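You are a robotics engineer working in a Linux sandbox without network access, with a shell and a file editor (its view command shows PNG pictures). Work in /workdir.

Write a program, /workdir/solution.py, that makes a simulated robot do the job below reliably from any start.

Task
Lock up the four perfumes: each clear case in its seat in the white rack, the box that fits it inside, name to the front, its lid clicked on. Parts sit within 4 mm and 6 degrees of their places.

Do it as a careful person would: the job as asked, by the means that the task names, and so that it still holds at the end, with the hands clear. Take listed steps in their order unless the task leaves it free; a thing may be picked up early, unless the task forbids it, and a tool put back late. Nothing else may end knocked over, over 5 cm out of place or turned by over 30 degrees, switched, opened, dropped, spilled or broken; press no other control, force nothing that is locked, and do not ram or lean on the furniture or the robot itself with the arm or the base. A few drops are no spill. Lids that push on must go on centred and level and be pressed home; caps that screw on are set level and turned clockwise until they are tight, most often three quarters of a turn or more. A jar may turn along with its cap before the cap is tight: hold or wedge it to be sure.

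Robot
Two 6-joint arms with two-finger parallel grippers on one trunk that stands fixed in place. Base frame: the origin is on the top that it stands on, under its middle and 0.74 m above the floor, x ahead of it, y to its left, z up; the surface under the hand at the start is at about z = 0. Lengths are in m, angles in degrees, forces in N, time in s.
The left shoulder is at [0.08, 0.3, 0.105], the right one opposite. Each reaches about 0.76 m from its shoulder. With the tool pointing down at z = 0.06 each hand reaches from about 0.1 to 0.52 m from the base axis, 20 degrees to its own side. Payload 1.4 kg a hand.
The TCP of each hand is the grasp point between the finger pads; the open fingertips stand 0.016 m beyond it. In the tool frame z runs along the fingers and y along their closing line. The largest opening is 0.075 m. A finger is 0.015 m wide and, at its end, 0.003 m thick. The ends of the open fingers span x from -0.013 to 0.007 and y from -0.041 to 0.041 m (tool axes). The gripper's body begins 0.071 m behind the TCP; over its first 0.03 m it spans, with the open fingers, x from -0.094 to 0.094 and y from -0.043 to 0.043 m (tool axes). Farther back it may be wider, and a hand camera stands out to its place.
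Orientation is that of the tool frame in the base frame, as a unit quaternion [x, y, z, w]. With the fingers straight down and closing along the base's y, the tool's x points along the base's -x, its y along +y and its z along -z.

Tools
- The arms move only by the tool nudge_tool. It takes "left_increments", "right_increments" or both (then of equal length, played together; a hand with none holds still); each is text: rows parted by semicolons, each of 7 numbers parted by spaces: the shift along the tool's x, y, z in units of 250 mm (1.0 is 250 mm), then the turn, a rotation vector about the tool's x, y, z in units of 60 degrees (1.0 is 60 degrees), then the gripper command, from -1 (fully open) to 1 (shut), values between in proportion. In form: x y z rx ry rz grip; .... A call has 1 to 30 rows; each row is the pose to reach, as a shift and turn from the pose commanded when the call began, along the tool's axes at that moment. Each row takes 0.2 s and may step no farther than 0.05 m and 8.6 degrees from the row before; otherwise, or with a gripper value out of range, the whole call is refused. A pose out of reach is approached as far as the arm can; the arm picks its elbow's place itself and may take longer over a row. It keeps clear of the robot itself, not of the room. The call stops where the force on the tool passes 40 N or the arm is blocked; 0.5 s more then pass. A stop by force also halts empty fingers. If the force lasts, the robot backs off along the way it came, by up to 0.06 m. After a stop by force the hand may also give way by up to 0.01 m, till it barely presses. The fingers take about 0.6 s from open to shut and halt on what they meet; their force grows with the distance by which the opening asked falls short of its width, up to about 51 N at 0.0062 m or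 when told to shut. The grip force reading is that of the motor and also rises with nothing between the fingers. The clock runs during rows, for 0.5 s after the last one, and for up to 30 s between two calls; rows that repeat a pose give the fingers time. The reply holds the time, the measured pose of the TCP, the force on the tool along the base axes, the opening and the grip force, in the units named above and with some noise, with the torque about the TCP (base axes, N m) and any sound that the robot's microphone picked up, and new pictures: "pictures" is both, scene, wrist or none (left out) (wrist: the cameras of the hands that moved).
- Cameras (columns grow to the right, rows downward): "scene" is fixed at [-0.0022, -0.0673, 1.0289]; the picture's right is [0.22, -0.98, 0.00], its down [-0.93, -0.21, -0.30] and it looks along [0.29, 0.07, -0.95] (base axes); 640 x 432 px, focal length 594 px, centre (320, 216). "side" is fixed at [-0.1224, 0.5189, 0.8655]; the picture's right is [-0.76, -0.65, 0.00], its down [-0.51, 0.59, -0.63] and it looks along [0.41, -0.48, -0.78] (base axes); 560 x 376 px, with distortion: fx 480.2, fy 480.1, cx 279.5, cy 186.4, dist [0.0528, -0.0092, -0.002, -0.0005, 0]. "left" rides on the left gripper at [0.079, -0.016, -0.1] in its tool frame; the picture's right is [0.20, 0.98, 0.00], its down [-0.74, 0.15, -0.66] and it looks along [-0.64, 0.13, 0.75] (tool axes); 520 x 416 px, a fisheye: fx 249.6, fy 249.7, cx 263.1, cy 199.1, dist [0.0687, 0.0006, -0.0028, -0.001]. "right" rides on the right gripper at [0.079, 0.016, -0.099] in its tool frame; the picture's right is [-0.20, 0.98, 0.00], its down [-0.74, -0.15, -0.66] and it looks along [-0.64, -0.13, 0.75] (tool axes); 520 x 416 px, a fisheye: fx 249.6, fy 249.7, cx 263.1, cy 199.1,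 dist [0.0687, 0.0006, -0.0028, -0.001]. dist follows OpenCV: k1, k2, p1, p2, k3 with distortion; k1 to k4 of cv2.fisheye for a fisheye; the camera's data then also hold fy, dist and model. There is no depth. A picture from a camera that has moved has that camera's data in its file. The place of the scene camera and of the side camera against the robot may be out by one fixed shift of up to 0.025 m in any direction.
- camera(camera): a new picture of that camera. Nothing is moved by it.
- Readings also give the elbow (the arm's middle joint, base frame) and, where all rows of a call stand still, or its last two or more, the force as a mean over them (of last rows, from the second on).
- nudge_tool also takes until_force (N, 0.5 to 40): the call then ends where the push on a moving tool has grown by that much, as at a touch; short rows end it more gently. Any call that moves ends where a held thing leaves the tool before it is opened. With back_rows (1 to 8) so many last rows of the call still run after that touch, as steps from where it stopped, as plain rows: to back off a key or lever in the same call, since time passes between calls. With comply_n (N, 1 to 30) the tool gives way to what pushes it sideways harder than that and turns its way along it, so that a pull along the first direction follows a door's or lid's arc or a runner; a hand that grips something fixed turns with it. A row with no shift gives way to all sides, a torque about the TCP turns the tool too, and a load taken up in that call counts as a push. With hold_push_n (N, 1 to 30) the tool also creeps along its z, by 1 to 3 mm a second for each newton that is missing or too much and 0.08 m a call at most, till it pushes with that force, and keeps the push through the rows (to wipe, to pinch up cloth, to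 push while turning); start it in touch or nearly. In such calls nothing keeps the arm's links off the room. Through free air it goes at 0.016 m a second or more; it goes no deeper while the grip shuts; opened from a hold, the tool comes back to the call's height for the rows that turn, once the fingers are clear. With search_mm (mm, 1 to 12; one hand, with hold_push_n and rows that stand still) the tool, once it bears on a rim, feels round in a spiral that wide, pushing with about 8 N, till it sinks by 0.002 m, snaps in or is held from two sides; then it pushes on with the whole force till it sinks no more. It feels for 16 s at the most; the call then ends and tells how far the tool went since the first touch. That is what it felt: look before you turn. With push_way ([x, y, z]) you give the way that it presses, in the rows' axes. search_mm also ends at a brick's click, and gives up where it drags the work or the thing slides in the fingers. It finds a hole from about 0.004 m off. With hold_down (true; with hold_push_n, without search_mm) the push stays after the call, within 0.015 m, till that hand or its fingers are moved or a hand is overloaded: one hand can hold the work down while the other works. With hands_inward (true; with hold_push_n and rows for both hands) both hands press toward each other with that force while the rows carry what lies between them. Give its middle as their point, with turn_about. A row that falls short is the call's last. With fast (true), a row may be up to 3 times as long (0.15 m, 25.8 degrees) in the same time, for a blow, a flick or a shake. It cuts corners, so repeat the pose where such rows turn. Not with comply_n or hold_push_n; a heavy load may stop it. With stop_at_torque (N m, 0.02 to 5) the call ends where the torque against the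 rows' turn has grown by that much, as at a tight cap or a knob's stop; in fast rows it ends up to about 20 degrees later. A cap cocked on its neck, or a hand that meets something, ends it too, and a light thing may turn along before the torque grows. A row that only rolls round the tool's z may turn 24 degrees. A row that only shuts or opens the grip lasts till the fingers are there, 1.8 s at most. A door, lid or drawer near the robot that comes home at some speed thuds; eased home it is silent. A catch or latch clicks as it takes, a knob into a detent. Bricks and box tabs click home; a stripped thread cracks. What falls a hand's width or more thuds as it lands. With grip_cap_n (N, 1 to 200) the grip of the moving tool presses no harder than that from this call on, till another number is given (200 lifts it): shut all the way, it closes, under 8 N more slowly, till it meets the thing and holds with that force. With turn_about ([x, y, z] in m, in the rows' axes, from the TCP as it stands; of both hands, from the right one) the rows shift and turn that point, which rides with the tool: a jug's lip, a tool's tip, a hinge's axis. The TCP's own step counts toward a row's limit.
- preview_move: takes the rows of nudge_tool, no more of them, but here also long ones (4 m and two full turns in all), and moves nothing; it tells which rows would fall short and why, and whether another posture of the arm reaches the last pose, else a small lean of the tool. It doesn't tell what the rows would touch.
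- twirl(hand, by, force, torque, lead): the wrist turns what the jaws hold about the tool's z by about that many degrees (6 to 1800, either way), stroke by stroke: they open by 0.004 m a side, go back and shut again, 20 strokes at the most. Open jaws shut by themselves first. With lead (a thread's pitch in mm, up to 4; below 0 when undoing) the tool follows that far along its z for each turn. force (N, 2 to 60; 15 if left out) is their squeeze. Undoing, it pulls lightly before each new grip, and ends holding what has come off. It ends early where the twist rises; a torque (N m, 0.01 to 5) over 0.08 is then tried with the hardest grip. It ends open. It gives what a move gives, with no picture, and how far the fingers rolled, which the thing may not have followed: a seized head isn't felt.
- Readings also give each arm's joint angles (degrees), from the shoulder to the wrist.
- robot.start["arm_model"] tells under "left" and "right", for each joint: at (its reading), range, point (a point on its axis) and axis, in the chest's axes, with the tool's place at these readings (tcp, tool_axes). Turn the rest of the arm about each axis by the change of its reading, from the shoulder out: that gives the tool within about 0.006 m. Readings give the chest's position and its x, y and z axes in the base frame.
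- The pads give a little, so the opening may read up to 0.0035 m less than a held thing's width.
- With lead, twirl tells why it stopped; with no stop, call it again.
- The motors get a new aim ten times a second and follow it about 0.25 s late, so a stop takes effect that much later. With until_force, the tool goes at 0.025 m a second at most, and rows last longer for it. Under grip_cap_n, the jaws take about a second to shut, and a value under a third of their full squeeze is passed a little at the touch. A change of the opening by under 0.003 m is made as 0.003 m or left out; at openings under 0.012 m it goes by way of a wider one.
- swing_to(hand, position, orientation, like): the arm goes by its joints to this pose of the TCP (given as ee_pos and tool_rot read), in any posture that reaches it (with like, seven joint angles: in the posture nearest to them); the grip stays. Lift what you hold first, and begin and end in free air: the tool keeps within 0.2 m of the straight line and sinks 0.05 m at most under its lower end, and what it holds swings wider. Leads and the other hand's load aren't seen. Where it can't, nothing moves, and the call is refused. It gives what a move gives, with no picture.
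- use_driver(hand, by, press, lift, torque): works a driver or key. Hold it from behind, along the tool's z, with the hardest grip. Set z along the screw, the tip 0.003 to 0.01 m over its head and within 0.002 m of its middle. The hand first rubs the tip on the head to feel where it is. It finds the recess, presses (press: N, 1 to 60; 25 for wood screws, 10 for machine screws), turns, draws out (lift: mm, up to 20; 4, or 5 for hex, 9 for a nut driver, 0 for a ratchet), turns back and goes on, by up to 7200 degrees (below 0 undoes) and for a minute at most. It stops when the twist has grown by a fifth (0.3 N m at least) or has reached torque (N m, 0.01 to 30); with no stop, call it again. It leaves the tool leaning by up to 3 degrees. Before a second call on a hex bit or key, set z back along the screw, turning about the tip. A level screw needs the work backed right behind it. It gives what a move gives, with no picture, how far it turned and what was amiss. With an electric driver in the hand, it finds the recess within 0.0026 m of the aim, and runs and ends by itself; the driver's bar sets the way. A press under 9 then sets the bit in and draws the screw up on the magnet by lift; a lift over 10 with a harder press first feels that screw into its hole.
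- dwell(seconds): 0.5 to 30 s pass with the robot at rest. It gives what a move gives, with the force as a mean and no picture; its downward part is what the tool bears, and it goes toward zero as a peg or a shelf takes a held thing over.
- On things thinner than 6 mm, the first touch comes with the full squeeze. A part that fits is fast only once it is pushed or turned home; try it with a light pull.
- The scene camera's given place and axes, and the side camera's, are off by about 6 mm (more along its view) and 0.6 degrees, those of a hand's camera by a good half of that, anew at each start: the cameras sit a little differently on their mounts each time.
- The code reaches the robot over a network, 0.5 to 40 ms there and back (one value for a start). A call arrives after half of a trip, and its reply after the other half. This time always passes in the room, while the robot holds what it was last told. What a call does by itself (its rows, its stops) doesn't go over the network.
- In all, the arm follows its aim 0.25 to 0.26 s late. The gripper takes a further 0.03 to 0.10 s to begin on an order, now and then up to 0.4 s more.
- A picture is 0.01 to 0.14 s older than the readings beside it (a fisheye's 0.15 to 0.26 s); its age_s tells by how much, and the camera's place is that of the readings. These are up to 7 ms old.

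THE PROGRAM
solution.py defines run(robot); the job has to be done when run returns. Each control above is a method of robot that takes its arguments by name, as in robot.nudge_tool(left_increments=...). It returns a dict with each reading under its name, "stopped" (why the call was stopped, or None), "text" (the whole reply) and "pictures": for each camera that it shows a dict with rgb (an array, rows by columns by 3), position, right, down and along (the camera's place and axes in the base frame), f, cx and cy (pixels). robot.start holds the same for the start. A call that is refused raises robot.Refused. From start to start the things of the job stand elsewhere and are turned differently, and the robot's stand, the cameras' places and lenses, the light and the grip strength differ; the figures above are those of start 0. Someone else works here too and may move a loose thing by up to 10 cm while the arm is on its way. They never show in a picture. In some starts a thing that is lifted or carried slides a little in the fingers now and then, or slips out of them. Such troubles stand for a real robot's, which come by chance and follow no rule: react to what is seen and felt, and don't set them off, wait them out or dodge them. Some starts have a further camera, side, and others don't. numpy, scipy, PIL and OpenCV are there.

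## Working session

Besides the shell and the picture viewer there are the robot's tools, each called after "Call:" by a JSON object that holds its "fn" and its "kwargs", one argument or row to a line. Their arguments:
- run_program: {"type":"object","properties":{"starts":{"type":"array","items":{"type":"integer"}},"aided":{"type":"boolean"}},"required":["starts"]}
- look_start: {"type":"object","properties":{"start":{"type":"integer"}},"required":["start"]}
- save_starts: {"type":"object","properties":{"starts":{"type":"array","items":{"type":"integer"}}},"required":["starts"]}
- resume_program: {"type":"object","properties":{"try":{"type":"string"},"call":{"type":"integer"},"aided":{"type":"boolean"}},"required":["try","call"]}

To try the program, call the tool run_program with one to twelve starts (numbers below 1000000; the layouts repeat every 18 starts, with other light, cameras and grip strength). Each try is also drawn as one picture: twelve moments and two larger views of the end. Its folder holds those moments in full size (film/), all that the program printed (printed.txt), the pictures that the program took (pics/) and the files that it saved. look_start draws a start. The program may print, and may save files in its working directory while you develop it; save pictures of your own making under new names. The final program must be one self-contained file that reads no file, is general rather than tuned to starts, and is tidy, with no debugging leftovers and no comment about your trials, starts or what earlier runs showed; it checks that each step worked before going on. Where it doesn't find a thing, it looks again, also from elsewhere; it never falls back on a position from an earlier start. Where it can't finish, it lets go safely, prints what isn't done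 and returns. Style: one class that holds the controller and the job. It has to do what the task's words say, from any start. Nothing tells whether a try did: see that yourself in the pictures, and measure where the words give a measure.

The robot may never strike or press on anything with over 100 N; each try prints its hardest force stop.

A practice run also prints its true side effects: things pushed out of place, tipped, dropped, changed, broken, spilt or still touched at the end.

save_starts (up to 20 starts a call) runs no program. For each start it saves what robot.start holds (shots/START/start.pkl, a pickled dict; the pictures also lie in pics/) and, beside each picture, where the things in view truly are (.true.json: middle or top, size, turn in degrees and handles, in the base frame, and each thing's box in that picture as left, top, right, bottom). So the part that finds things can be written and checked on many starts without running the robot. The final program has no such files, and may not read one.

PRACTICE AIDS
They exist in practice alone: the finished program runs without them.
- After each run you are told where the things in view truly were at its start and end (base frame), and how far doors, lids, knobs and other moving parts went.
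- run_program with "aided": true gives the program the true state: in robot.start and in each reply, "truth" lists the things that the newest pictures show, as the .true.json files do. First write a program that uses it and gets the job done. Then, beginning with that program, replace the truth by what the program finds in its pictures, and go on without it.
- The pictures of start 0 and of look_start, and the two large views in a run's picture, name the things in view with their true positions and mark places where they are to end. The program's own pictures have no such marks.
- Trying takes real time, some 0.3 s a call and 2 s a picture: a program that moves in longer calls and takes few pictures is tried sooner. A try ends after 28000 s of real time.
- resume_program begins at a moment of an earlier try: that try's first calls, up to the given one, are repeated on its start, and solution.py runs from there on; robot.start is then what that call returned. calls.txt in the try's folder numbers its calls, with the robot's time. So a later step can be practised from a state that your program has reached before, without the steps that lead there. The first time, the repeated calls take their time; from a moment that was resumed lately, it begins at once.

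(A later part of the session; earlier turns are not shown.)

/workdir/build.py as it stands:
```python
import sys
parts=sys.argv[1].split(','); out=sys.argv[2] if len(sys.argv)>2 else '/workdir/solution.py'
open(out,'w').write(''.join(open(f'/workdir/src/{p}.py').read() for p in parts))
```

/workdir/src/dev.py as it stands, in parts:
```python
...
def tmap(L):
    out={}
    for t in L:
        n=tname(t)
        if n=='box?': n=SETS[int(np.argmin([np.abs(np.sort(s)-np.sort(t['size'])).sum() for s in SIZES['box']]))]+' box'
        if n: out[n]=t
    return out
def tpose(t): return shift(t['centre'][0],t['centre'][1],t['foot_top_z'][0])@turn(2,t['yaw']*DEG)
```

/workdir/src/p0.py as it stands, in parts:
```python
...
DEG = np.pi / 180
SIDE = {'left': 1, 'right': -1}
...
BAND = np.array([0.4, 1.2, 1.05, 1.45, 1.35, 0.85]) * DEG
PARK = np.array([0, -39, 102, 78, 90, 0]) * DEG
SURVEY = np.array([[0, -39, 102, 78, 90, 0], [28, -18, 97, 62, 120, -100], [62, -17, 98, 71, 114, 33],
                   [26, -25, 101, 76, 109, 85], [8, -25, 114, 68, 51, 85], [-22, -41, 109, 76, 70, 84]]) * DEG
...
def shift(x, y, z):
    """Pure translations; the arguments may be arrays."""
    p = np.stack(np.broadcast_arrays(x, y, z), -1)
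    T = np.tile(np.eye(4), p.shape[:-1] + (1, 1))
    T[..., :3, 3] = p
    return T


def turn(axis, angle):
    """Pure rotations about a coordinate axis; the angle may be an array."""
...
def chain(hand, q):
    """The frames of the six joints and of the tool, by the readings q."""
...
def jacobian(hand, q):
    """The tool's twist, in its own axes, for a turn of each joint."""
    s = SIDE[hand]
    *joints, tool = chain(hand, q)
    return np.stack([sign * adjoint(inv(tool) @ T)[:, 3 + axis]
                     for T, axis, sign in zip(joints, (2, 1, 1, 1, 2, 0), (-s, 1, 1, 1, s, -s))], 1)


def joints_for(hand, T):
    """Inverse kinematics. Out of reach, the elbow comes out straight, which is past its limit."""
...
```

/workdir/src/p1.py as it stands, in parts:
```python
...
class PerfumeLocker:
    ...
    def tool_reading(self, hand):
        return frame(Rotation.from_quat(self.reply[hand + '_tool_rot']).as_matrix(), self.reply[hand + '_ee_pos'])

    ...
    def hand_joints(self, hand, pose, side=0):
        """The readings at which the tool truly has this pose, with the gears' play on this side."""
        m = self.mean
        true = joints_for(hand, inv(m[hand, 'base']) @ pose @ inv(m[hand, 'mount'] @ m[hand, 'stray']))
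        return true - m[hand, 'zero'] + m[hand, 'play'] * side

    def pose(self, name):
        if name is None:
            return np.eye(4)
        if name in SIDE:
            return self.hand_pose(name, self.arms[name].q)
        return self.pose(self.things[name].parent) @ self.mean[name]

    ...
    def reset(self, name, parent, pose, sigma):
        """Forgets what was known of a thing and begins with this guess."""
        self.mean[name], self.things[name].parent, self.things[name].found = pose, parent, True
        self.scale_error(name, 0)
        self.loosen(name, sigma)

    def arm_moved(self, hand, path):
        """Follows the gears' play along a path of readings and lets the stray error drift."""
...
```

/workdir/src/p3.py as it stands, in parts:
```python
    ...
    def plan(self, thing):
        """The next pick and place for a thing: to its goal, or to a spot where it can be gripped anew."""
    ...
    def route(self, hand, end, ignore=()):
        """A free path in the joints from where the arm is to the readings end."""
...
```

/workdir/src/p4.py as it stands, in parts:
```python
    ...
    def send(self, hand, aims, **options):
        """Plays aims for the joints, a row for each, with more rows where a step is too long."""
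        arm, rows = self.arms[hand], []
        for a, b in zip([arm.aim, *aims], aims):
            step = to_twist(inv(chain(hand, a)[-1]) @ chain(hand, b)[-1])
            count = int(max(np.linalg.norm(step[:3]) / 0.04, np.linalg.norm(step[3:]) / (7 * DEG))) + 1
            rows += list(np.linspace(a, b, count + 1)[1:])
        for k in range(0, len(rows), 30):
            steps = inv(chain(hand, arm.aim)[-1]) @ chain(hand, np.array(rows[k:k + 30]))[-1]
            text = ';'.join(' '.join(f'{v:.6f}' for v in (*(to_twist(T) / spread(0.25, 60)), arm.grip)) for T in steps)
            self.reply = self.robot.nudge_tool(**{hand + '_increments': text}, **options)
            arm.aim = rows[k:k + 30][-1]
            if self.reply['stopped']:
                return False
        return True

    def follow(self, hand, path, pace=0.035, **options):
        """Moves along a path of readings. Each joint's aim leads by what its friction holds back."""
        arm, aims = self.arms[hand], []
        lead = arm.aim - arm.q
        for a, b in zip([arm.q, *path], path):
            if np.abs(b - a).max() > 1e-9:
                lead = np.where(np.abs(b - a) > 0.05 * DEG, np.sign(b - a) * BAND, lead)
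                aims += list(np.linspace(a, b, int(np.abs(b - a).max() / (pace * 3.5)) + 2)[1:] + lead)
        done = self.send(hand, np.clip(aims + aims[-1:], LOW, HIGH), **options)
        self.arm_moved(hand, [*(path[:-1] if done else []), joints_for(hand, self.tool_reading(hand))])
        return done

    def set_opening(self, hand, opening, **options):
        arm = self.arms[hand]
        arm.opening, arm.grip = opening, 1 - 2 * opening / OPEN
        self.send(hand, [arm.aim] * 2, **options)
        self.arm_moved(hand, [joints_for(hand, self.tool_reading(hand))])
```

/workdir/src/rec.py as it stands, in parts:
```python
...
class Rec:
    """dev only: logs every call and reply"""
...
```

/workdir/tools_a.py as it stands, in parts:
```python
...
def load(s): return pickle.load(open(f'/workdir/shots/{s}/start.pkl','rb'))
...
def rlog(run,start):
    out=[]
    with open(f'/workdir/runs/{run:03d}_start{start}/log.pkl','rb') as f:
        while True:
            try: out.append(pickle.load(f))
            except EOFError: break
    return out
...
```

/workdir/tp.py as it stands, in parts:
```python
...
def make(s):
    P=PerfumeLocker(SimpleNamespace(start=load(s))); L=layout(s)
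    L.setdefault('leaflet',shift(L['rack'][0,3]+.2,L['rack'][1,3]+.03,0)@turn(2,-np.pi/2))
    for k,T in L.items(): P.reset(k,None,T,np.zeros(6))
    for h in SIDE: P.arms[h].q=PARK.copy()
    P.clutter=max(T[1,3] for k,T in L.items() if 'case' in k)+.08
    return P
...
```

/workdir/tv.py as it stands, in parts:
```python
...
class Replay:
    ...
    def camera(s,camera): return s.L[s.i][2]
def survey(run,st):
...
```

View /workdir/v/m0.png

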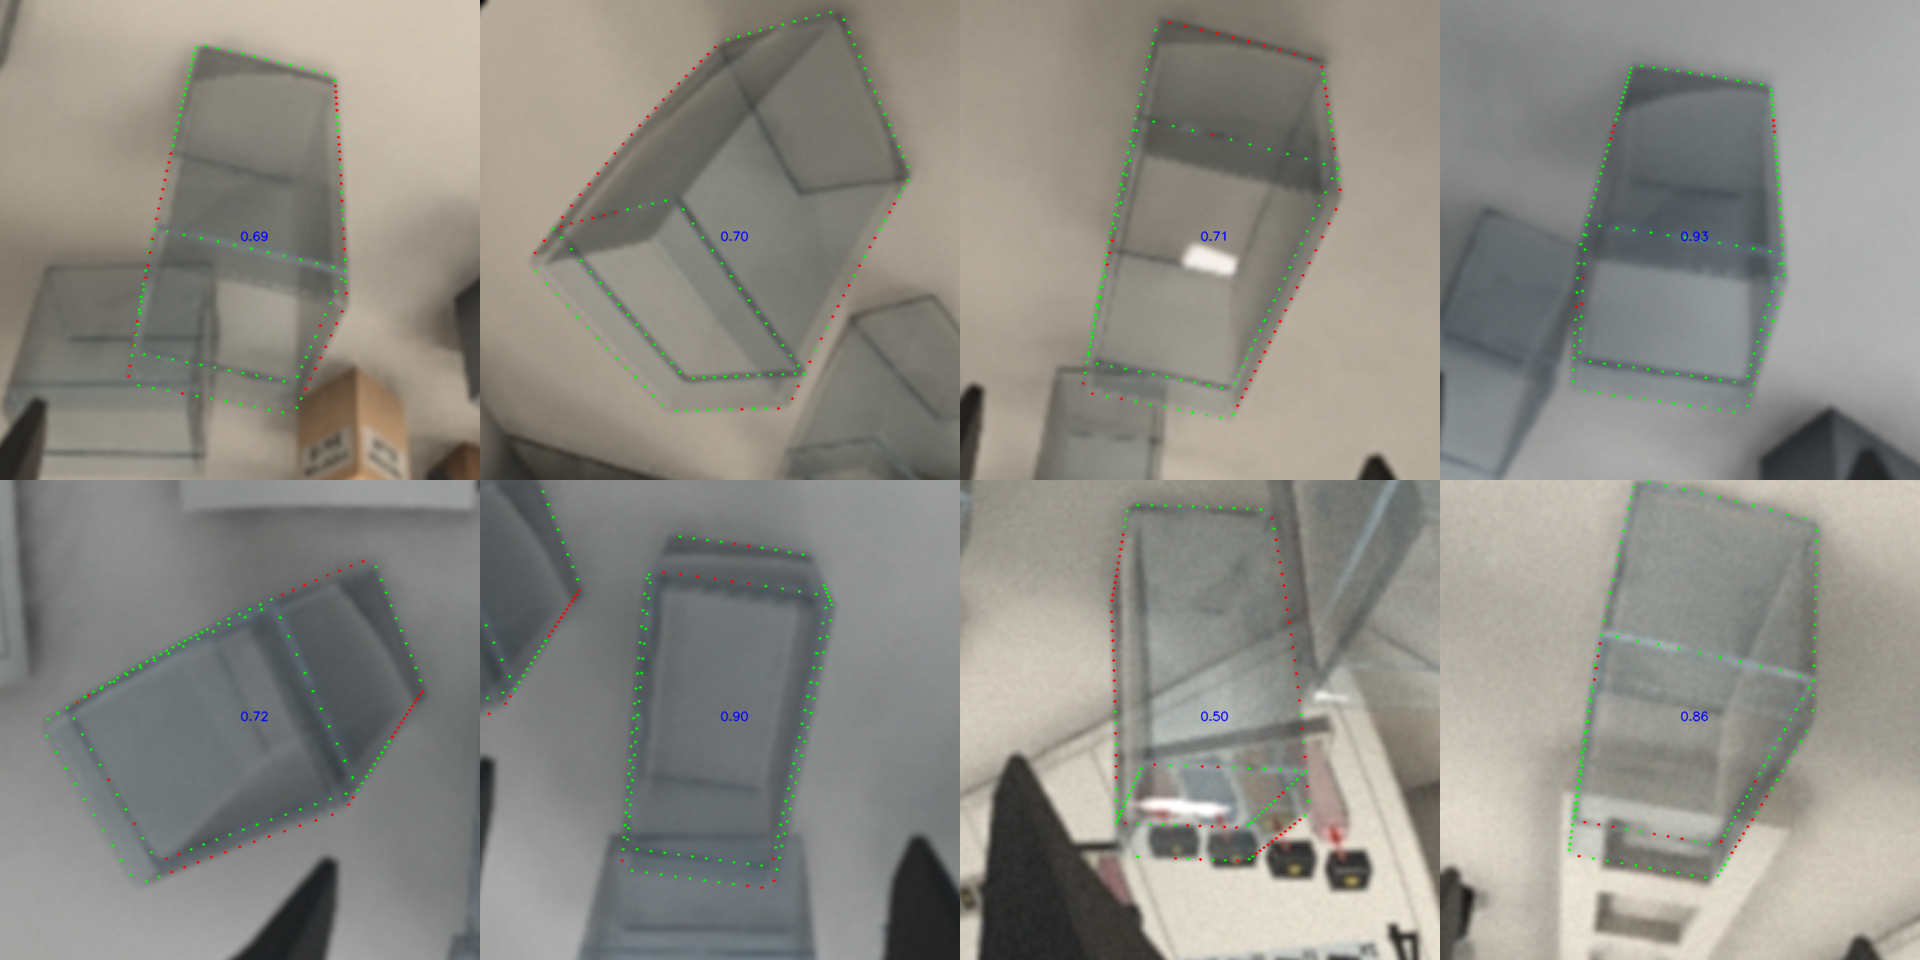

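View /workdir/v/w.png

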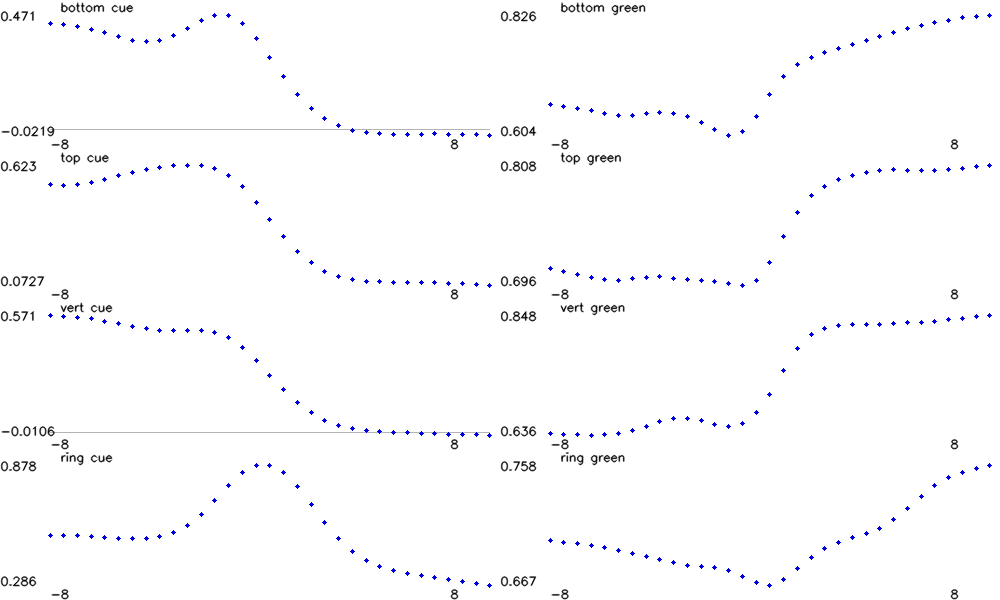

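```bash
cd /workdir; python3 - <<'E'
s=open('src/p4.py').read()
s=s.replace("def follow(self, hand, path, pace=0.035, **options):","def follow(self, hand, path, pace=0.12, rest=4, **options):").replace("(pace * 3.5)","pace").replace("aims + aims[-1:]","aims + aims[-1:] * rest")
open('src/p4.py','w').write(s)
E
cat > src/ex4.py <<'E'

def fine(P,robot):
    rng=np.random.default_rng(0); log=[]
    for h,q0 in (('left',np.array([35,12,85,70,95,-50])*DEG),('right',np.array([25,15,70,65,80,-60])*DEG)):
        P.follow(h,[q0]); s=np.array([1,1,1,-1,1,1])
        for n,back in ((2,1.5),(6,1.5),(12,1.5),(3,.6),(1,1.5)):
            for k in range(16):
                q=q0+(rng.uniform(-.4,.4,6)*DEG if k>=5 else 0)
                a=q-s*(BAND+back*DEG); b=q+s*BAND; a2=q+s*(BAND-back*DEG-.3*DEG)
                P.send(h,[a,a,a]+list(np.linspace(a2,b,n+1)[1:])+[b]*2)
                log.append(('ap',h,n,back,k,q,joints_for(h,P.tool_reading(h))))
        for k in range(6):
            P.send(h,[a,a,a]+list(np.linspace(a2,b,7)[1:])+[b]*2); qa=joints_for(h,P.tool_reading(h))
            for j in range(4):
                P.send(h,[P.arms[h].aim+np.eye(6)[1]*.5*DEG]*2); log.append(('j2',h,j,0,k,qa,joints_for(h,P.tool_reading(h))))
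        P.arm_moved(h,[joints_for(h,P.tool_reading(h))]); P.follow(h,[PARK])
    h='left'; P.set_opening(h,0.0)
    for tilt in (0,25):
        T=shift(.2,.17,.06)@turn(1,np.pi)@turn(1,-tilt*DEG)
        P.follow(h,[joints_for(h,shift(0,0,.12)@T),joints_for(h,T)])
        for z in np.arange(0.004,.09,.004):
            P.send(h,[joints_for(h,shift(0,0,-z)@T)]*3)
            r=P.reply; log.append(('press',h,tilt,z,np.r_[r[h+'_force'],r[h+'_ft_torque']],P.arms[h].aim,joints_for(h,P.tool_reading(h))))
            if r[h+'_force'][2]>30 or r['stopped']: break
        P.send(h,[joints_for(h,T),joints_for(h,shift(0,0,.12)@T)]*1); P.arm_moved(h,[joints_for(h,P.tool_reading(h))]); P.follow(h,[PARK])
    _pk.dump(log,open('j.pkl','wb'))
def run(robot):
    robot=Rec(robot); P=PerfumeLocker(robot); TR=tmap(robot.start['truth']); P.clutter=.55
    def pic(h):
        r=robot.camera(camera=h); TR.update(tmap(r['truth']))
    for h in SIDE:
        T=P.pose(h); up=joints_for(h,shift(-.01,0,.06)@T@turn(1,-10*DEG))
        P.follow(h,[up,PARK])
    for h in SIDE:
        for q in SURVEY:
            P.follow(h,[q]); pic(h)
        P.follow(h,[PARK])
    for k,t in TR.items(): P.reset(k,None,tpose(t),np.zeros(6))
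    P.clutter=max(t['centre'][1] for k,t in TR.items() if 'case' in k)+.08
    for n in ('tall case','squat case','tall box','tall lid'):
        o=P.plan(P.things[n]); h=o.hand
        try:
            P.follow(h,P.route(h,P.hand_joints(h,shift(0,0,.02)@o.pick@shift(0,0,-.05)))[1:]); pic(h)
            P.follow(h,P.route(h,PARK)[1:])
        except Trouble as e: print(e)
    if abs(TR['rack']['centre'][0]-.422)<.0005: fine(P,robot)
E
python3 build.py rec,p0,p1,p2,p3,p4,dev,ex4
```

```text
(no output)
```

Call:
{"fn": "run_program", "kwargs": {
  "starts": [1,2,7,9,12,15],
  "aided": true
}}

```text
start 1: the program crashed; ended at 243 s after 156 calls; force stops 1, the hardest at 40 N; side effects: none; picture: runs/007_start1/film.png
truly, at the start (base frame, m): perfume rack middle [0.422, -0.052, 0.011], turned -89.0 degrees; tall security case middle [0.24, 0.304, 0.054], turned -62.0 degrees; perfume box middle [0.416, -0.301, 0.059], turned -104.0 degrees; slim security case middle [0.424, 0.177, 0.046], turned 25.0 degrees; perfume box middle [0.373, -0.405, 0.051], turned -174.0 degrees; broad security case middle [0.339, 0.285, 0.038], turned -172.0 degrees; perfume box middle [0.349, -0.294, 0.043], turned -109.0 degrees; squat security case middle [0.344, 0.203, 0.03], turned -90.0 degrees; perfume box middle [0.489, -0.411, 0.035], turned -125.0 degrees; tall case lid middle [0.29, -0.114, 0.015], turned -116.0 degrees; slim case lid middle [0.256, 0.009, 0.015], turned -130.0 degrees; broad case lid middle [0.166, -0.142, 0.015], turned 43.0 degrees; squat case lid middle [0.145, 0.069, 0.015], turned 66.0 degrees; buff tester bottle middle [0.43, 0.44, 0.037], turned -99.0 degrees; bottle pump middle [0.33, 0.453, 0.052], turned -90.0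 degrees; pump holder middle [0.33, 0.485, 0.028], turned -90.0 degrees
truly, at the end (base frame, m): perfume rack middle [0.422, -0.052, 0.011], turned -89.0 degrees; tall security case middle [0.24, 0.304, 0.054], turned -62.0 degrees; perfume box middle [0.416, -0.301, 0.059], turned -104.0 degrees; slim security case middle [0.424, 0.177, 0.046], turned 25.0 degrees; perfume box middle [0.373, -0.405, 0.051], turned -174.0 degrees; broad security case middle [0.339, 0.285, 0.038], turned -172.0 degrees; perfume box middle [0.349, -0.294, 0.043], turned -109.0 degrees; squat security case middle [0.344, 0.203, 0.03], turned -90.0 degrees; perfume box middle [0.489, -0.411, 0.035], turned -125.0 degrees; tall case lid middle [0.29, -0.114, 0.015], turned -116.0 degrees; slim case lid middle [0.256, 0.009, 0.015], turned -130.0 degrees; broad case lid middle [0.166, -0.142, 0.015], turned 43.0 degrees; squat case lid middle [0.145, 0.069, 0.015], turned 66.0 degrees; bottle pump middle [0.33, 0.453, 0.052], turned -90.0 degrees; bottle pump middle [0.33, 0.517, 0.052], turned -90.0 degrees; pump holder middle [0.33, 0.485, 0.028], turned -90.0 degrees
Traceback (most recent call last):
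  File "solution.py", line 881, in run
    if abs(TR['rack']['centre'][0]-.422)<.0005: fine(P,robot)
                                                ~~~~^^^^^^^^^
  File "solution.py", line 851, in fine
    P.arm_moved(h,[joints_for(h,P.tool_reading(h))]); P.follow(h,[PARK])
                                                      ~~~~~~~~^^^^^^^^^^
  File "solution.py", line 810, in follow
    done = self.send(hand, np.clip(aims + aims[-1:] * rest, LOW, HIGH), **options)
  File "solution.py", line 796, in send
    self.reply = self.robot.nudge_tool(**{hand + '_increments': text}, **options)
                 ~~~~~~~~~~~~~~~~~~~~~^^^^^^^^^^^^^^^^^^^^^^^^^^^^^^^^^^^^^^^^^^^
  File "solution.py", line 14, in call
    try: rep=fn(**kw)
             ~~^^^^^^
Refused: row 1 steps farther than a row can; nothing moved

start 2: the program ran to its end; ended at 107 s after 42 calls; force stops 0; side effects: none; picture: runs/007_start2/film.png
truly, at the start (base frame, m): perfume rack middle [0.412, -0.052, 0.011], turned -89.0 degrees; tall security case middle [0.339, 0.332, 0.054], turned -86.0 degrees; perfume box middle [0.489, -0.3, 0.059], turned 157.0 degrees; slim security case middle [0.429, 0.212, 0.046], turned 107.0 degrees; perfume box middle [0.283, -0.367, 0.051], turned -62.0 degrees; broad security case middle [0.478, 0.301, 0.038], turned -98.0 degrees; perfume box middle [0.361, -0.295, 0.043], turned 75.0 degrees; squat security case middle [0.354, 0.2, 0.03], turned -95.0 degrees; perfume box middle [0.363, -0.434, 0.035], turned -124.0 degrees; tall case lid middle [0.229, -0.102, 0.015], turned -95.0 degrees; slim case lid middle [0.271, 0.066, 0.015], turned -123.0 degrees; broad case lid middle [0.303, -0.197, 0.015], turned -122.0 degrees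; squat case lid middle [0.246, 0.177, 0.015], turned 62.0 degrees; buff tester bottle middle [0.43, 0.44, 0.037], turned -99.0 degrees; bottle pump middle [0.33, 0.453, 0.052], turned -90.0 degrees; pump holder middle [0.33, 0.485, 0.028], turned -90.0 degrees
truly, at the end (base frame, m): perfume rack middle [0.412, -0.052, 0.011], turned -89.0 degrees; tall security case middle [0.339, 0.332, 0.054], turned -86.0 degrees; perfume box middle [0.489, -0.3, 0.059], turned 157.0 degrees; slim security case middle [0.429, 0.212, 0.046], turned 107.0 degrees; perfume box middle [0.283, -0.367, 0.051], turned -62.0 degrees; broad security case middle [0.478, 0.301, 0.038], turned -98.0 degrees; perfume box middle [0.361, -0.295, 0.043], turned 75.0 degrees; squat security case middle [0.354, 0.2, 0.03], turned -95.0 degrees; perfume box middle [0.363, -0.434, 0.035], turned -124.0 degrees; tall case lid middle [0.229, -0.102, 0.015], turned -95.0 degrees; slim case lid middle [0.271, 0.066, 0.015], turned -123.0 degrees; broad case lid middle [0.303, -0.197, 0.015], turned -122.0 degrees; squat case lid middle [0.246, 0.177, 0.015], turned 62.0 degrees; bottle pump middle [0.33, 0.453, 0.052], turned -90.0 degrees; bottle pump middle [0.33, 0.517, 0.052], turned -90.0 degrees; pump holder middle [0.33, 0.485, 0.028], turned -90.0 degrees

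start 7: the program ran to its end; ended at 106 s after 42 calls; force stops 0; side effects: none; picture: runs/007_start7/film.png
truly, at the start (base frame, m): perfume rack middle [0.406, -0.047, 0.011], turned -95.0 degrees; tall security case middle [0.297, 0.306, 0.054], turned 53.0 degrees; perfume box middle [0.451, -0.294, 0.059], turned -86.0 degrees; slim security case middle [0.44, 0.203, 0.046], turned -103.0 degrees; perfume box middle [0.381, -0.396, 0.051], turned -101.0 degrees; broad security case middle [0.382, 0.357, 0.038], turned -120.0 degrees; perfume box middle [0.345, -0.305, 0.043], turned -67.0 degrees; squat security case middle [0.363, 0.211, 0.03], turned -93.0 degrees; perfume box middle [0.543, -0.344, 0.035], turned -146.0 degrees; tall case lid middle [0.29, -0.144, 0.015], turned 152.0 degrees; slim case lid middle [0.297, -0.028, 0.015], turned -105.0 degrees; broad case lid middle [0.173, -0.104, 0.015], turned -101.0 degrees; squat case lid middle [0.27, 0.123, 0.015], turned -93.0 degrees; bottle pump middle [0.33, 0.453, 0.052], turned -90.0 degrees; buff tester bottle middle [0.43, 0.44, 0.037], turned -99.0 degrees; pump holder middle [0.33, 0.485, 0.028], turned -90.0 degrees
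truly, at the end (base frame, m): perfume rack middle [0.406, -0.047, 0.011], turned -95.0 degrees; tall security case middle [0.297, 0.306, 0.054], turned 53.0 degrees; perfume box middle [0.451, -0.294, 0.059], turned -86.0 degrees; slim security case middle [0.44, 0.203, 0.046], turned -103.0 degrees; perfume box middle [0.381, -0.396, 0.051], turned -101.0 degrees; broad security case middle [0.382, 0.357, 0.038], turned -120.0 degrees; perfume box middle [0.345, -0.305, 0.043], turned -67.0 degrees; squat security case middle [0.363, 0.211, 0.03], turned -93.0 degrees; perfume box middle [0.543, -0.344, 0.035], turned -146.0 degrees; tall case lid middle [0.29, -0.144, 0.015], turned 152.0 degrees; slim case lid middle [0.297, -0.028, 0.015], turned -105.0 degrees; broad case lid middle [0.173, -0.104, 0.015], turned -101.0 degrees; squat case lid middle [0.27, 0.123, 0.015], turned -93.0 degrees; bottle pump middle [0.33, 0.453, 0.052], turned -90.0 degrees; bottle pump middle [0.33, 0.517, 0.052], turned -90.0 degrees; pump holder middle [0.33, 0.485, 0.028], turned -90.0 degrees

start 9: the program ran to its end; ended at 113 s after 42 calls; force stops 0; side effects: none; picture: runs/007_start9/film.png
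truly, at the start (base frame, m): perfume rack middle [0.343, 0.094, 0.011], turned -90.0 degrees; tall security case middle [0.225, 0.465, 0.054], turned -81.0 degrees; perfume box middle [0.377, -0.131, 0.059], turned -148.0 degrees; slim security case middle [0.49, 0.366, 0.046], turned -78.0 degrees; perfume box middle [0.164, -0.191, 0.051], turned 137.0 degrees; broad security case middle [0.393, 0.417, 0.038], turned -74.0 degrees; perfume box middle [0.29, -0.181, 0.043], turned -104.0 degrees; squat security case middle [0.312, 0.349, 0.03], turned -95.0 degrees; perfume box middle [0.264, -0.27, 0.035], turned -148.0 degrees; tall case lid middle [0.234, 0.006, 0.015], turned 56.0 degrees; slim case lid middle [0.232, 0.171, 0.015], turned 128.0 degrees; broad case lid middle [0.101, 0.077, 0.015], turned -89.0 degrees; squat case lid middle [0.148, 0.189, 0.015], turned -94.0 degrees; perfume rack leaflet middle [0.538, 0.093, 0.133], turned -92.0 degrees; buff tester bottle middle [0.38, 0.59, 0.037], turned -99.0 degrees; bottle pump middle [0.28, 0.603, 0.052], turned -90.0 degrees
truly, at the end (base frame, m): perfume rack middle [0.343, 0.094, 0.011], turned -90.0 degrees; tall security case middle [0.225, 0.465, 0.054], turned -81.0 degrees; perfume box middle [0.377, -0.131, 0.059], turned -148.0 degrees; slim security case middle [0.49, 0.366, 0.046], turned -78.0 degrees; perfume box middle [0.164, -0.191, 0.051], turned 137.0 degrees; broad security case middle [0.393, 0.417, 0.038], turned -74.0 degrees; perfume box middle [0.29, -0.181, 0.043], turned -104.0 degrees; squat security case middle [0.312, 0.349, 0.03], turned -95.0 degrees; perfume box middle [0.264, -0.27, 0.035], turned -148.0 degrees; tall case lid middle [0.234, 0.006, 0.015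], turned 56.0 degrees; slim case lid middle [0.232, 0.171, 0.015], turned 128.0 degrees; broad case lid middle [0.101, 0.077, 0.015], turned -89.0 degrees; squat case lid middle [0.148, 0.189, 0.015], turned -94.0 degrees; bottle pump middle [0.28, 0.603, 0.052], turned -90.0 degrees; buff tester bottle middle [0.38, 0.59, 0.037], turned -99.0 degrees; pump holder middle [0.28, 0.635, 0.028], turned -90.0 degrees

start 12: the program ran to its end; ended at 106 s after 42 calls; force stops 0; side effects: none; picture: runs/007_start12/film.png
truly, at the start (base frame, m): perfume rack middle [0.326, -0.051, 0.011], turned -84.0 degrees; tall security case middle [0.246, 0.331, 0.054], turned -110.0 degrees; perfume box middle [0.388, -0.27, 0.059], turned -101.0 degrees; slim security case middle [0.383, 0.195, 0.046], turned 150.0 degrees; perfume box middle [0.162, -0.39, 0.051], turned -76.0 degrees; broad security case middle [0.425, 0.344, 0.038], turned -106.0 degrees; perfume box middle [0.312, -0.316, 0.043], turned -84.0 degrees; squat security case middle [0.197, 0.217, 0.03], turned -76.0 degrees; perfume box middle [0.381, -0.383, 0.035], turned 109.0 degrees; tall case lid middle [0.19, -0.107, 0.015], turned -59.0 degrees; slim case lid middle [0.206, -0.012, 0.015], turned -103.0 degrees; broad case lid middle [0.193, -0.266, 0.015], turned -166.0 degrees; squat case lid middle [0.193, 0.105, 0.015], turned -85.0 degrees; buff tester bottle middle [0.38, 0.44, 0.037], turned -99.0 degrees; bottle pump middle [0.28, 0.453, 0.052], turned -90.0 degrees; swab pot middle [0.445, 0.48, 0.039], turned 90.0 degrees
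truly, at the end (base frame, m): perfume rack middle [0.326, -0.051, 0.011], turned -84.0 degrees; tall security case middle [0.246, 0.331, 0.054], turned -110.0 degrees; perfume box middle [0.388, -0.27, 0.059], turned -101.0 degrees; slim security case middle [0.383, 0.195, 0.046], turned 150.0 degrees; perfume box middle [0.162, -0.39, 0.051], turned -76.0 degrees; broad security case middle [0.425, 0.344, 0.038], turned -106.0 degrees; perfume box middle [0.312, -0.316, 0.043], turned -84.0 degrees; squat security case middle [0.197, 0.217, 0.03], turned -76.0 degrees; perfume box middle [0.381, -0.383, 0.035], turned 109.0 degrees; tall case lid middle [0.19, -0.107, 0.015], turned -59.0 degrees; slim case lid middle [0.206, -0.012, 0.015], turned -103.0 degrees; broad case lid middle [0.193, -0.266, 0.015], turned -166.0 degrees; squat case lid middle [0.193, 0.105, 0.015], turned -85.0 degrees; bottle pump middle [0.28, 0.453, 0.052], turned -90.0 degrees; bottle pump middle [0.28, 0.517, 0.052], turned -90.0 degrees; pump holder middle [0.28, 0.485, 0.028], turned -90.0 degrees

start 15: the program ran to its end; ended at 106 s after 42 calls; force stops 0; side effects: none; picture: runs/007_start15/film.png
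truly, at the start (base frame, m): perfume rack middle [0.401, 0.054, 0.011], turned -100.0 degrees; tall security case middle [0.348, 0.396, 0.054], turned -82.0 degrees; perfume box middle [0.435, -0.234, 0.059], turned -114.0 degrees; slim security case middle [0.436, 0.286, 0.046], turned -150.0 degrees; perfume box middle [0.259, -0.326, 0.051], turned 137.0 degrees; broad security case middle [0.449, 0.382, 0.038], turned 117.0 degrees; perfume box middle [0.3, -0.184, 0.043], turned -91.0 degrees; squat security case middle [0.335, 0.3, 0.03], turned -95.0 degrees; perfume box middle [0.556, -0.315, 0.035], turned 15.0 degrees; tall case lid middle [0.286, 0.013, 0.015], turned 178.0 degrees; slim case lid middle [0.273, 0.108, 0.015], turned -88.0 degrees; broad case lid middle [0.202, -0.054, 0.015], turned -71.0 degrees; squat case lid middle [0.216, 0.204, 0.015], turned -103.0 degrees; buff tester bottle middle [0.43, 0.54, 0.037], turned -99.0 degrees; bottle pump middle [0.33, 0.553, 0.052], turned -90.0 degrees; swab pot middle [0.495, 0.58, 0.039], turned 90.0 degrees
truly, at the end (base frame, m): perfume rack middle [0.401, 0.054, 0.011], turned -100.0 degrees; tall security case middle [0.348, 0.396, 0.054], turned -82.0 degrees; perfume box middle [0.435, -0.234, 0.059], turned -114.0 degrees; slim security case middle [0.436, 0.286, 0.046], turned -150.0 degrees; perfume box middle [0.259, -0.326, 0.051], turned 137.0 degrees; broad security case middle [0.449, 0.382, 0.038], turned 117.0 degrees; perfume box middle [0.3, -0.184, 0.043], turned -91.0 degrees; squat security case middle [0.335, 0.3, 0.03], turned -95.0 degrees; perfume box middle [0.556, -0.315, 0.035], turned 15.0 degrees; tall case lid middle [0.286, 0.013, 0.015], turned 178.0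 degrees; slim case lid middle [0.273, 0.108, 0.015], turned -88.0 degrees; broad case lid middle [0.202, -0.054, 0.015], turned -71.0 degrees; squat case lid middle [0.216, 0.204, 0.015], turned -103.0 degrees; bottle pump middle [0.33, 0.553, 0.052], turned -90.0 degrees; pump holder middle [0.33, 0.585, 0.028], turned -90.0 degrees; bottle pump middle [0.33, 0.617, 0.052], turned -90.0 degrees
```

```bash
cd /workdir; cat > t21.py <<'E'
from tp import *
np.set_printoptions(precision=2,suppress=True,linewidth=200)
L=pickle.load(open('runs/007_start1/j.pkl','rb'))
for h in SIDE:
    for n,back in ((1,1.5),(2,1.5),(6,1.5),(12,1.5),(3,.6)):
        E=np.array([(x[6]-x[5])/DEG for x in L if x[:4]==('ap',h,n,back)])
        print(h,n,back,'mean',E.mean(0),'rep sd',E[1:5].std(0),'var sd',E[5:].std(0))
    print(np.array([(x[6]-x[5])/DEG for x in L if x[:2]==('j2',h)])[:12])
for x in L:
    if x[0]=='press':
        T=chain('left',x[6])[-1]; R=T[:3,:3]; tau=jacobian('left',x[6]).T@np.r_[R.T@x[4][:3],R.T@x[4][3:]]
        print(x[2],'%.3f'%x[3],T[:3,3]*1000,x[4][:3],'dq',(x[5]-x[6])/DEG,'tau',tau)
E
python3 t21.py
```

```text
Traceback (most recent call last):
  File "/workdir/t21.py", line 3, in <module>
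    L=pickle.load(open('runs/007_start1/j.pkl','rb'))
                  ~~~~^^^^^^^^^^^^^^^^^^^^^^^^^^^^^^
FileNotFoundError: [Errno 2] No such file or directory: 'runs/007_start1/j.pkl'
```

```bash
cd /workdir; cat > t21.py <<'E'
from tp import *
np.set_printoptions(precision=2,suppress=True,linewidth=200)
LL=rlog(7,1)
class Fake:
    Refused=Exception
    def __init__(s): s.start=LL[0][2]; s.i=0
    def __getattr__(s,n):
        def f(**k):
            s.i+=1; r=LL[s.i][2]
            if 'refused' in r: raise StopIteration
            return r
        return f
Rec=lambda r:r; L=[]
exec(open('src/ex4.py').read().replace('log=[]','log=L'))
try: run(Fake())
except StopIteration: pass
for h in ['left']:
    for n,back in ((1,1.5),(2,1.5),(6,1.5),(12,1.5),(3,.6)):
        E=np.array([(x[6]-x[5])/DEG for x in L if x[:4]==('ap',h,n,back)])
        print(h,n,back,'mean',E.mean(0),'rep sd',E[1:5].std(0),'var sd',E[5:].std(0))
    print(np.array([(x[6]-x[5])/DEG for x in L if x[:2]==('j2',h)])[:12])
print(len(L),L[-1][:5])
for i,(n,k,r) in enumerate(LL):
    if r.get('stopped'): print(i,r['text'][:900],k)
E
python3 t21.py
```

```text
left 1 1.5 mean [-210.97  -34.16    8.48  101.88  -10.15  161.41] rep sd [  0.6    0.71   0.24   0.12   0.59 179.46] var sd [0.32 2.09 0.53 0.38 0.24 0.48]
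left 2 1.5 mean [-68.47 -53.14   9.76  16.74 -30.18  24.48] rep sd [0.22 0.15 0.06 0.13 0.21 0.2 ] var sd [0.62 0.64 0.29 0.34 0.51 0.53]
left 6 1.5 mean [-69.7  -56.14   9.24  16.6  -31.39  24.19] rep sd [0.13 0.1  0.15 0.1  0.09 0.11] var sd [0.78 0.53 0.26 0.5  0.56 0.39]
left 12 1.5 mean [-102.37  -55.1     8.43   37.57  -27.98  -12.5 ] rep sd [0.72 0.09 0.25 0.22 0.68 0.67] var sd [64.45  7.18  0.88 40.12  8.35 71.85]
left 3 0.6 mean [-201.07  -44.2     9.36  100.63  -15.98  -79.42] rep sd [1.27 0.12 0.16 0.32 1.03 0.77] var sd [  7.1    0.57   0.36   0.79   5.52 136.04]
[[ 0.03  0.13  0.01  0.02 -0.03 -0.  ]
 [ 0.73  0.13 -0.04  0.04 -0.14  0.07]
 [ 0.99  0.1  -0.02  0.05 -0.22  0.13]
 [ 1.71 -0.33  0.39 -0.37 -0.29  0.15]
 [ 0.53  0.04 -0.03  0.04 -0.18  0.12]
 [ 0.47 -0.25  0.29 -0.24 -0.12  0.12]
 [ 1.05 -0.42  0.32 -0.44 -0.28  0.2 ]
 [ 2.24 -1.17  0.96 -1.04 -0.55  0.3 ]
 [-0.05  0.01  0.08  0.01  0.05 -0.02]
 [ 0.24 -0.03  0.01  0.01 -0.   -0.04]
 [ 0.22 -0.42  0.38 -0.39  0.02 -0.  ]
 [ 0.79 -1.02  0.91 -0.9   0.02  0.08]]
104 ('j2', 'left', 3, 0, 5)
38 t: 98.8
left_ee_pos: [0.3567, -0.1506, 0.0295]
left_tool_rot: [0.975, 0.083, -0.161, 0.129]
left_force: [1.1, -1.8, 1.0]
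left_ft_torque: [0.23, 0.06, 0.05]
left_grip_width: 0.075
left_finger_force: 0.0
left_joint angles: [53.4, 65.6, 0.0, 25.3, 86.1, 66.4, -116.2]
left_elbow: [0.2148, 0.0908, 0.2138]
right_ee_pos: [0.223, -0.3009, 0.2591]
right_tool_rot: [-0.003, 0.945, -0.002, 0.327]
right_force: [-0.6, -0.3, -0.7]
right_ft_torque: [0.01, -0.02, 0.01]
right_grip_width: 0.075
right_finger_force: 0.1
right_joint angles: [-0.3, -38.3, 0.0, 101.8, 78.2, 89.8, -0.7]
right_elbow: [-0.084, -0.299, 0.3118]
left joints allow a turn about the tool's z of: [0.0, 0.0]
chest position: [-0.0001, -0.0001, 0.1048]
chest axes: [[1.0, 0.0, 0.0], [0.0, 1.0, 0.0], [0.0, 0.0, 1.0]]
stops so far: 1, the hardest at 40 N
stopped in row 15 (left hand): the force on the tool passed its limit at 40 N (the reading {'left_increments': '-0.029105 0.037880 0.048275 0.010990 -0.016002 0.072533 -1.000000;-0.060561 0.073531 0.097901 0.021248 -0.032515 0.144974 -1.000000;-0.094304 0.106779 0.148761 0.030771 -0.049534 0.217311 -1.000000;-0.130253 0.137458 0.200733 0.039553 -0.067057 0.289531 -1.000000;-0.168317 0.165409 0.253693 0.047590 -0.085081 0.361623 -1.000000;-0.244396 0.201529 0.361656 0.065524 -0.120013 0.437517 -1.000000;-0.321105 0.219626 0.471819 0.086210 -0.153269 0.469470 -1.000000;-0.400834 0.226617 0.583670 0.107757 -0.186016 0.500991 -1.000000;-0.482756 0.222149 0.696447 0.130159 -0.218228 0.532075 -1.000000;-0.565986 0.205985 0.809385 0.153408 -0.249877 0.562717 -1.000000;-0.550465 0.187199 0.896458 0.180027 -0.259942 0.552583 -1.000000;-0.534302 0.164036 0.983000 0.206572 -0.269935 0.542183 -1.000000;-0.508363 0.107362 1.091003 0.259203 -0.283604 0.522225 -1.000000;-0.482060 0.044366 1.195311 0.311641 -0.297040 0.501597 -1.000000;-0.482060 0.044366 1.195311 0.311641 -0.297040 0.501597 -1.000000;-0.482060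 0.044366 1.195311 0.311641 -0.297040 0.501597 -1.000000;-0.482060 0.044366 1.195311 0.311641 -0.297040 0.501597 -1.000000;-0.482060 0.044366 1.195311 0.311641 -0.297040 0.501597 -1.000000'}
```

```bash
cd /workdir; cat > t22.py <<'E'
from tp import *
np.set_printoptions(precision=3,suppress=True,linewidth=200)
LL=rlog(7,1)
for i in range(34,42):
    n,k,r=LL[i]
    if n=='nudge_tool': print(i,list(k)[0],r['left_ee_pos'],r['left_joint angles'],r['left_force'],r['stopped'])
print(LL[38][2]['text'][850:])
P=make(1); o=P.plan(P.things['tall lid']); print(o.hand,o.cost,o.pick,P.hand_joints(o.hand,o.pick)/DEG,P.hand_joints(o.hand,shift(0,0,.02)@o.pick@shift(0,0,-.05))/DEG)
E
python3 t22.py
```

```text
34 left_increments [0.3509, 0.1975, 0.1248] [11.2, 4.1, 0.0, 100.5, 74.0, 89.7, 100.9] [-1.9, 1.2, 2.0] None
36 left_increments [0.2179, 0.3049, 0.2589] [-1.0, -40.2, 0.0, 102.8, 78.0, 90.5, -0.7] [0.5, -4.0, 3.2] None
37 left_increments [0.4128, 0.054, 0.2152] [34.9, 26.8, 0.0, 50.7, 88.4, 75.3, -96.9] [-9.0, 6.0, -7.8] None
38 left_increments [0.3567, -0.1506, 0.0295] [53.4, 65.6, 0.0, 25.3, 86.1, 66.4, -116.2] [1.1, -1.8, 1.0] stopped in row 15 (left hand): the force on the tool passed its limit at 40 N (the readings are from after the stop); the commanded pose is now the measured one
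40 left_increments [0.2518, 0.2915, 0.308] [0.0, -29.7, 0.0, 87.3, 81.1, 81.8, -20.7] [1.9, -1.3, 4.8] None
41 left_increments [0.2013, 0.3185, 0.2898] [-19.5, -43.6, 0.0, 97.8, 80.7, 77.0, -10.2] [0.1, 3.4, 4.4] None
 on the tool passed its limit at 40 N (the readings are from after the stop); the commanded pose is now the measured one
left 0.9412744931934608 [[-0.868  0.438  0.233  0.29 ]
 [ 0.423  0.899 -0.113 -0.114]
 [-0.259  0.    -0.966  0.024]
 [ 0.     0.     0.     1.   ]] [60.983 44.848 64.343 58.427 98.534 34.056] [61.902 42.178 53.38  72.197 98.73  34.964]
```

```bash
cd /workdir; python3 - <<'E'
s=open('src/p4.py').read()
s=s.replace("""            if self.reply['stopped']:
                return False""","""            if self.reply['stopped']:
                arm.aim = joints_for(hand, self.tool_reading(hand))
                return False""")
open('src/p4.py','w').write(s)
s=open('src/ex4.py').read()
i=s.index("    for h in SIDE:\n        for q in SURVEY")
open('src/ex5.py','w').write(s[:i]+"    fine(P,robot)\n")
E
python3 build.py rec,p0,p1,p2,p3,p4,dev,ex5
```

```text
(no output)
```

Call:
{"fn": "run_program", "kwargs": {
  "starts": [1],
  "aided": true
}}

```text
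start 1: the program ran to its end; ended at 583 s after 269 calls; force stops 0; side effects: none; picture: runs/008_start1/film.png
truly, at the start (base frame, m): perfume rack middle [0.422, -0.052, 0.011], turned -89.0 degrees; tall security case middle [0.24, 0.304, 0.054], turned -62.0 degrees; perfume box middle [0.416, -0.301, 0.059], turned -104.0 degrees; slim security case middle [0.424, 0.177, 0.046], turned 25.0 degrees; perfume box middle [0.373, -0.405, 0.051], turned -174.0 degrees; broad security case middle [0.339, 0.285, 0.038], turned -172.0 degrees; perfume box middle [0.349, -0.294, 0.043], turned -109.0 degrees; squat security case middle [0.344, 0.203, 0.03], turned -90.0 degrees; perfume box middle [0.489, -0.411, 0.035], turned -125.0 degrees; tall case lid middle [0.29, -0.114, 0.015], turned -116.0 degrees; slim case lid middle [0.256, 0.009, 0.015], turned -130.0 degrees; broad case lid middle [0.166, -0.142, 0.015], turned 43.0 degrees; squat case lid middle [0.145, 0.069, 0.015], turned 66.0 degrees; buff tester bottle middle [0.43, 0.44, 0.037], turned -99.0 degrees; bottle pump middle [0.33, 0.453, 0.052], turned -90.0 degrees; pump holder middle [0.33, 0.485, 0.028], turned -90.0 degrees
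truly, at the end (base frame, m): perfume rack middle [0.422, -0.052, 0.011], turned -89.0 degrees; tall security case middle [0.24, 0.304, 0.054], turned -62.0 degrees; perfume box middle [0.416, -0.301, 0.059], turned -104.0 degrees; slim security case middle [0.424, 0.177, 0.046], turned 25.0 degrees; perfume box middle [0.373, -0.405, 0.051], turned -174.0 degrees; broad security case middle [0.339, 0.285, 0.038], turned -172.0 degrees; perfume box middle [0.349, -0.294, 0.043], turned -109.0 degrees; squat security case middle [0.344, 0.203, 0.03], turned -90.0 degrees; perfume box middle [0.489, -0.411, 0.035], turned -125.0 degrees; tall case lid middle [0.29, -0.114, 0.015], turned -116.0 degrees; slim case lid middle [0.256, 0.009, 0.015], turned -130.0 degrees; broad case lid middle [0.166, -0.142, 0.015], turned 43.0 degrees; squat case lid middle [0.145, 0.069, 0.015], turned 66.0 degrees; bottle pump middle [0.33, 0.453, 0.052], turned -90.0 degrees; bottle pump middle [0.33, 0.517, 0.052], turned -90.0 degrees; pump holder middle [0.33, 0.485, 0.028], turned -90.0 degrees
```

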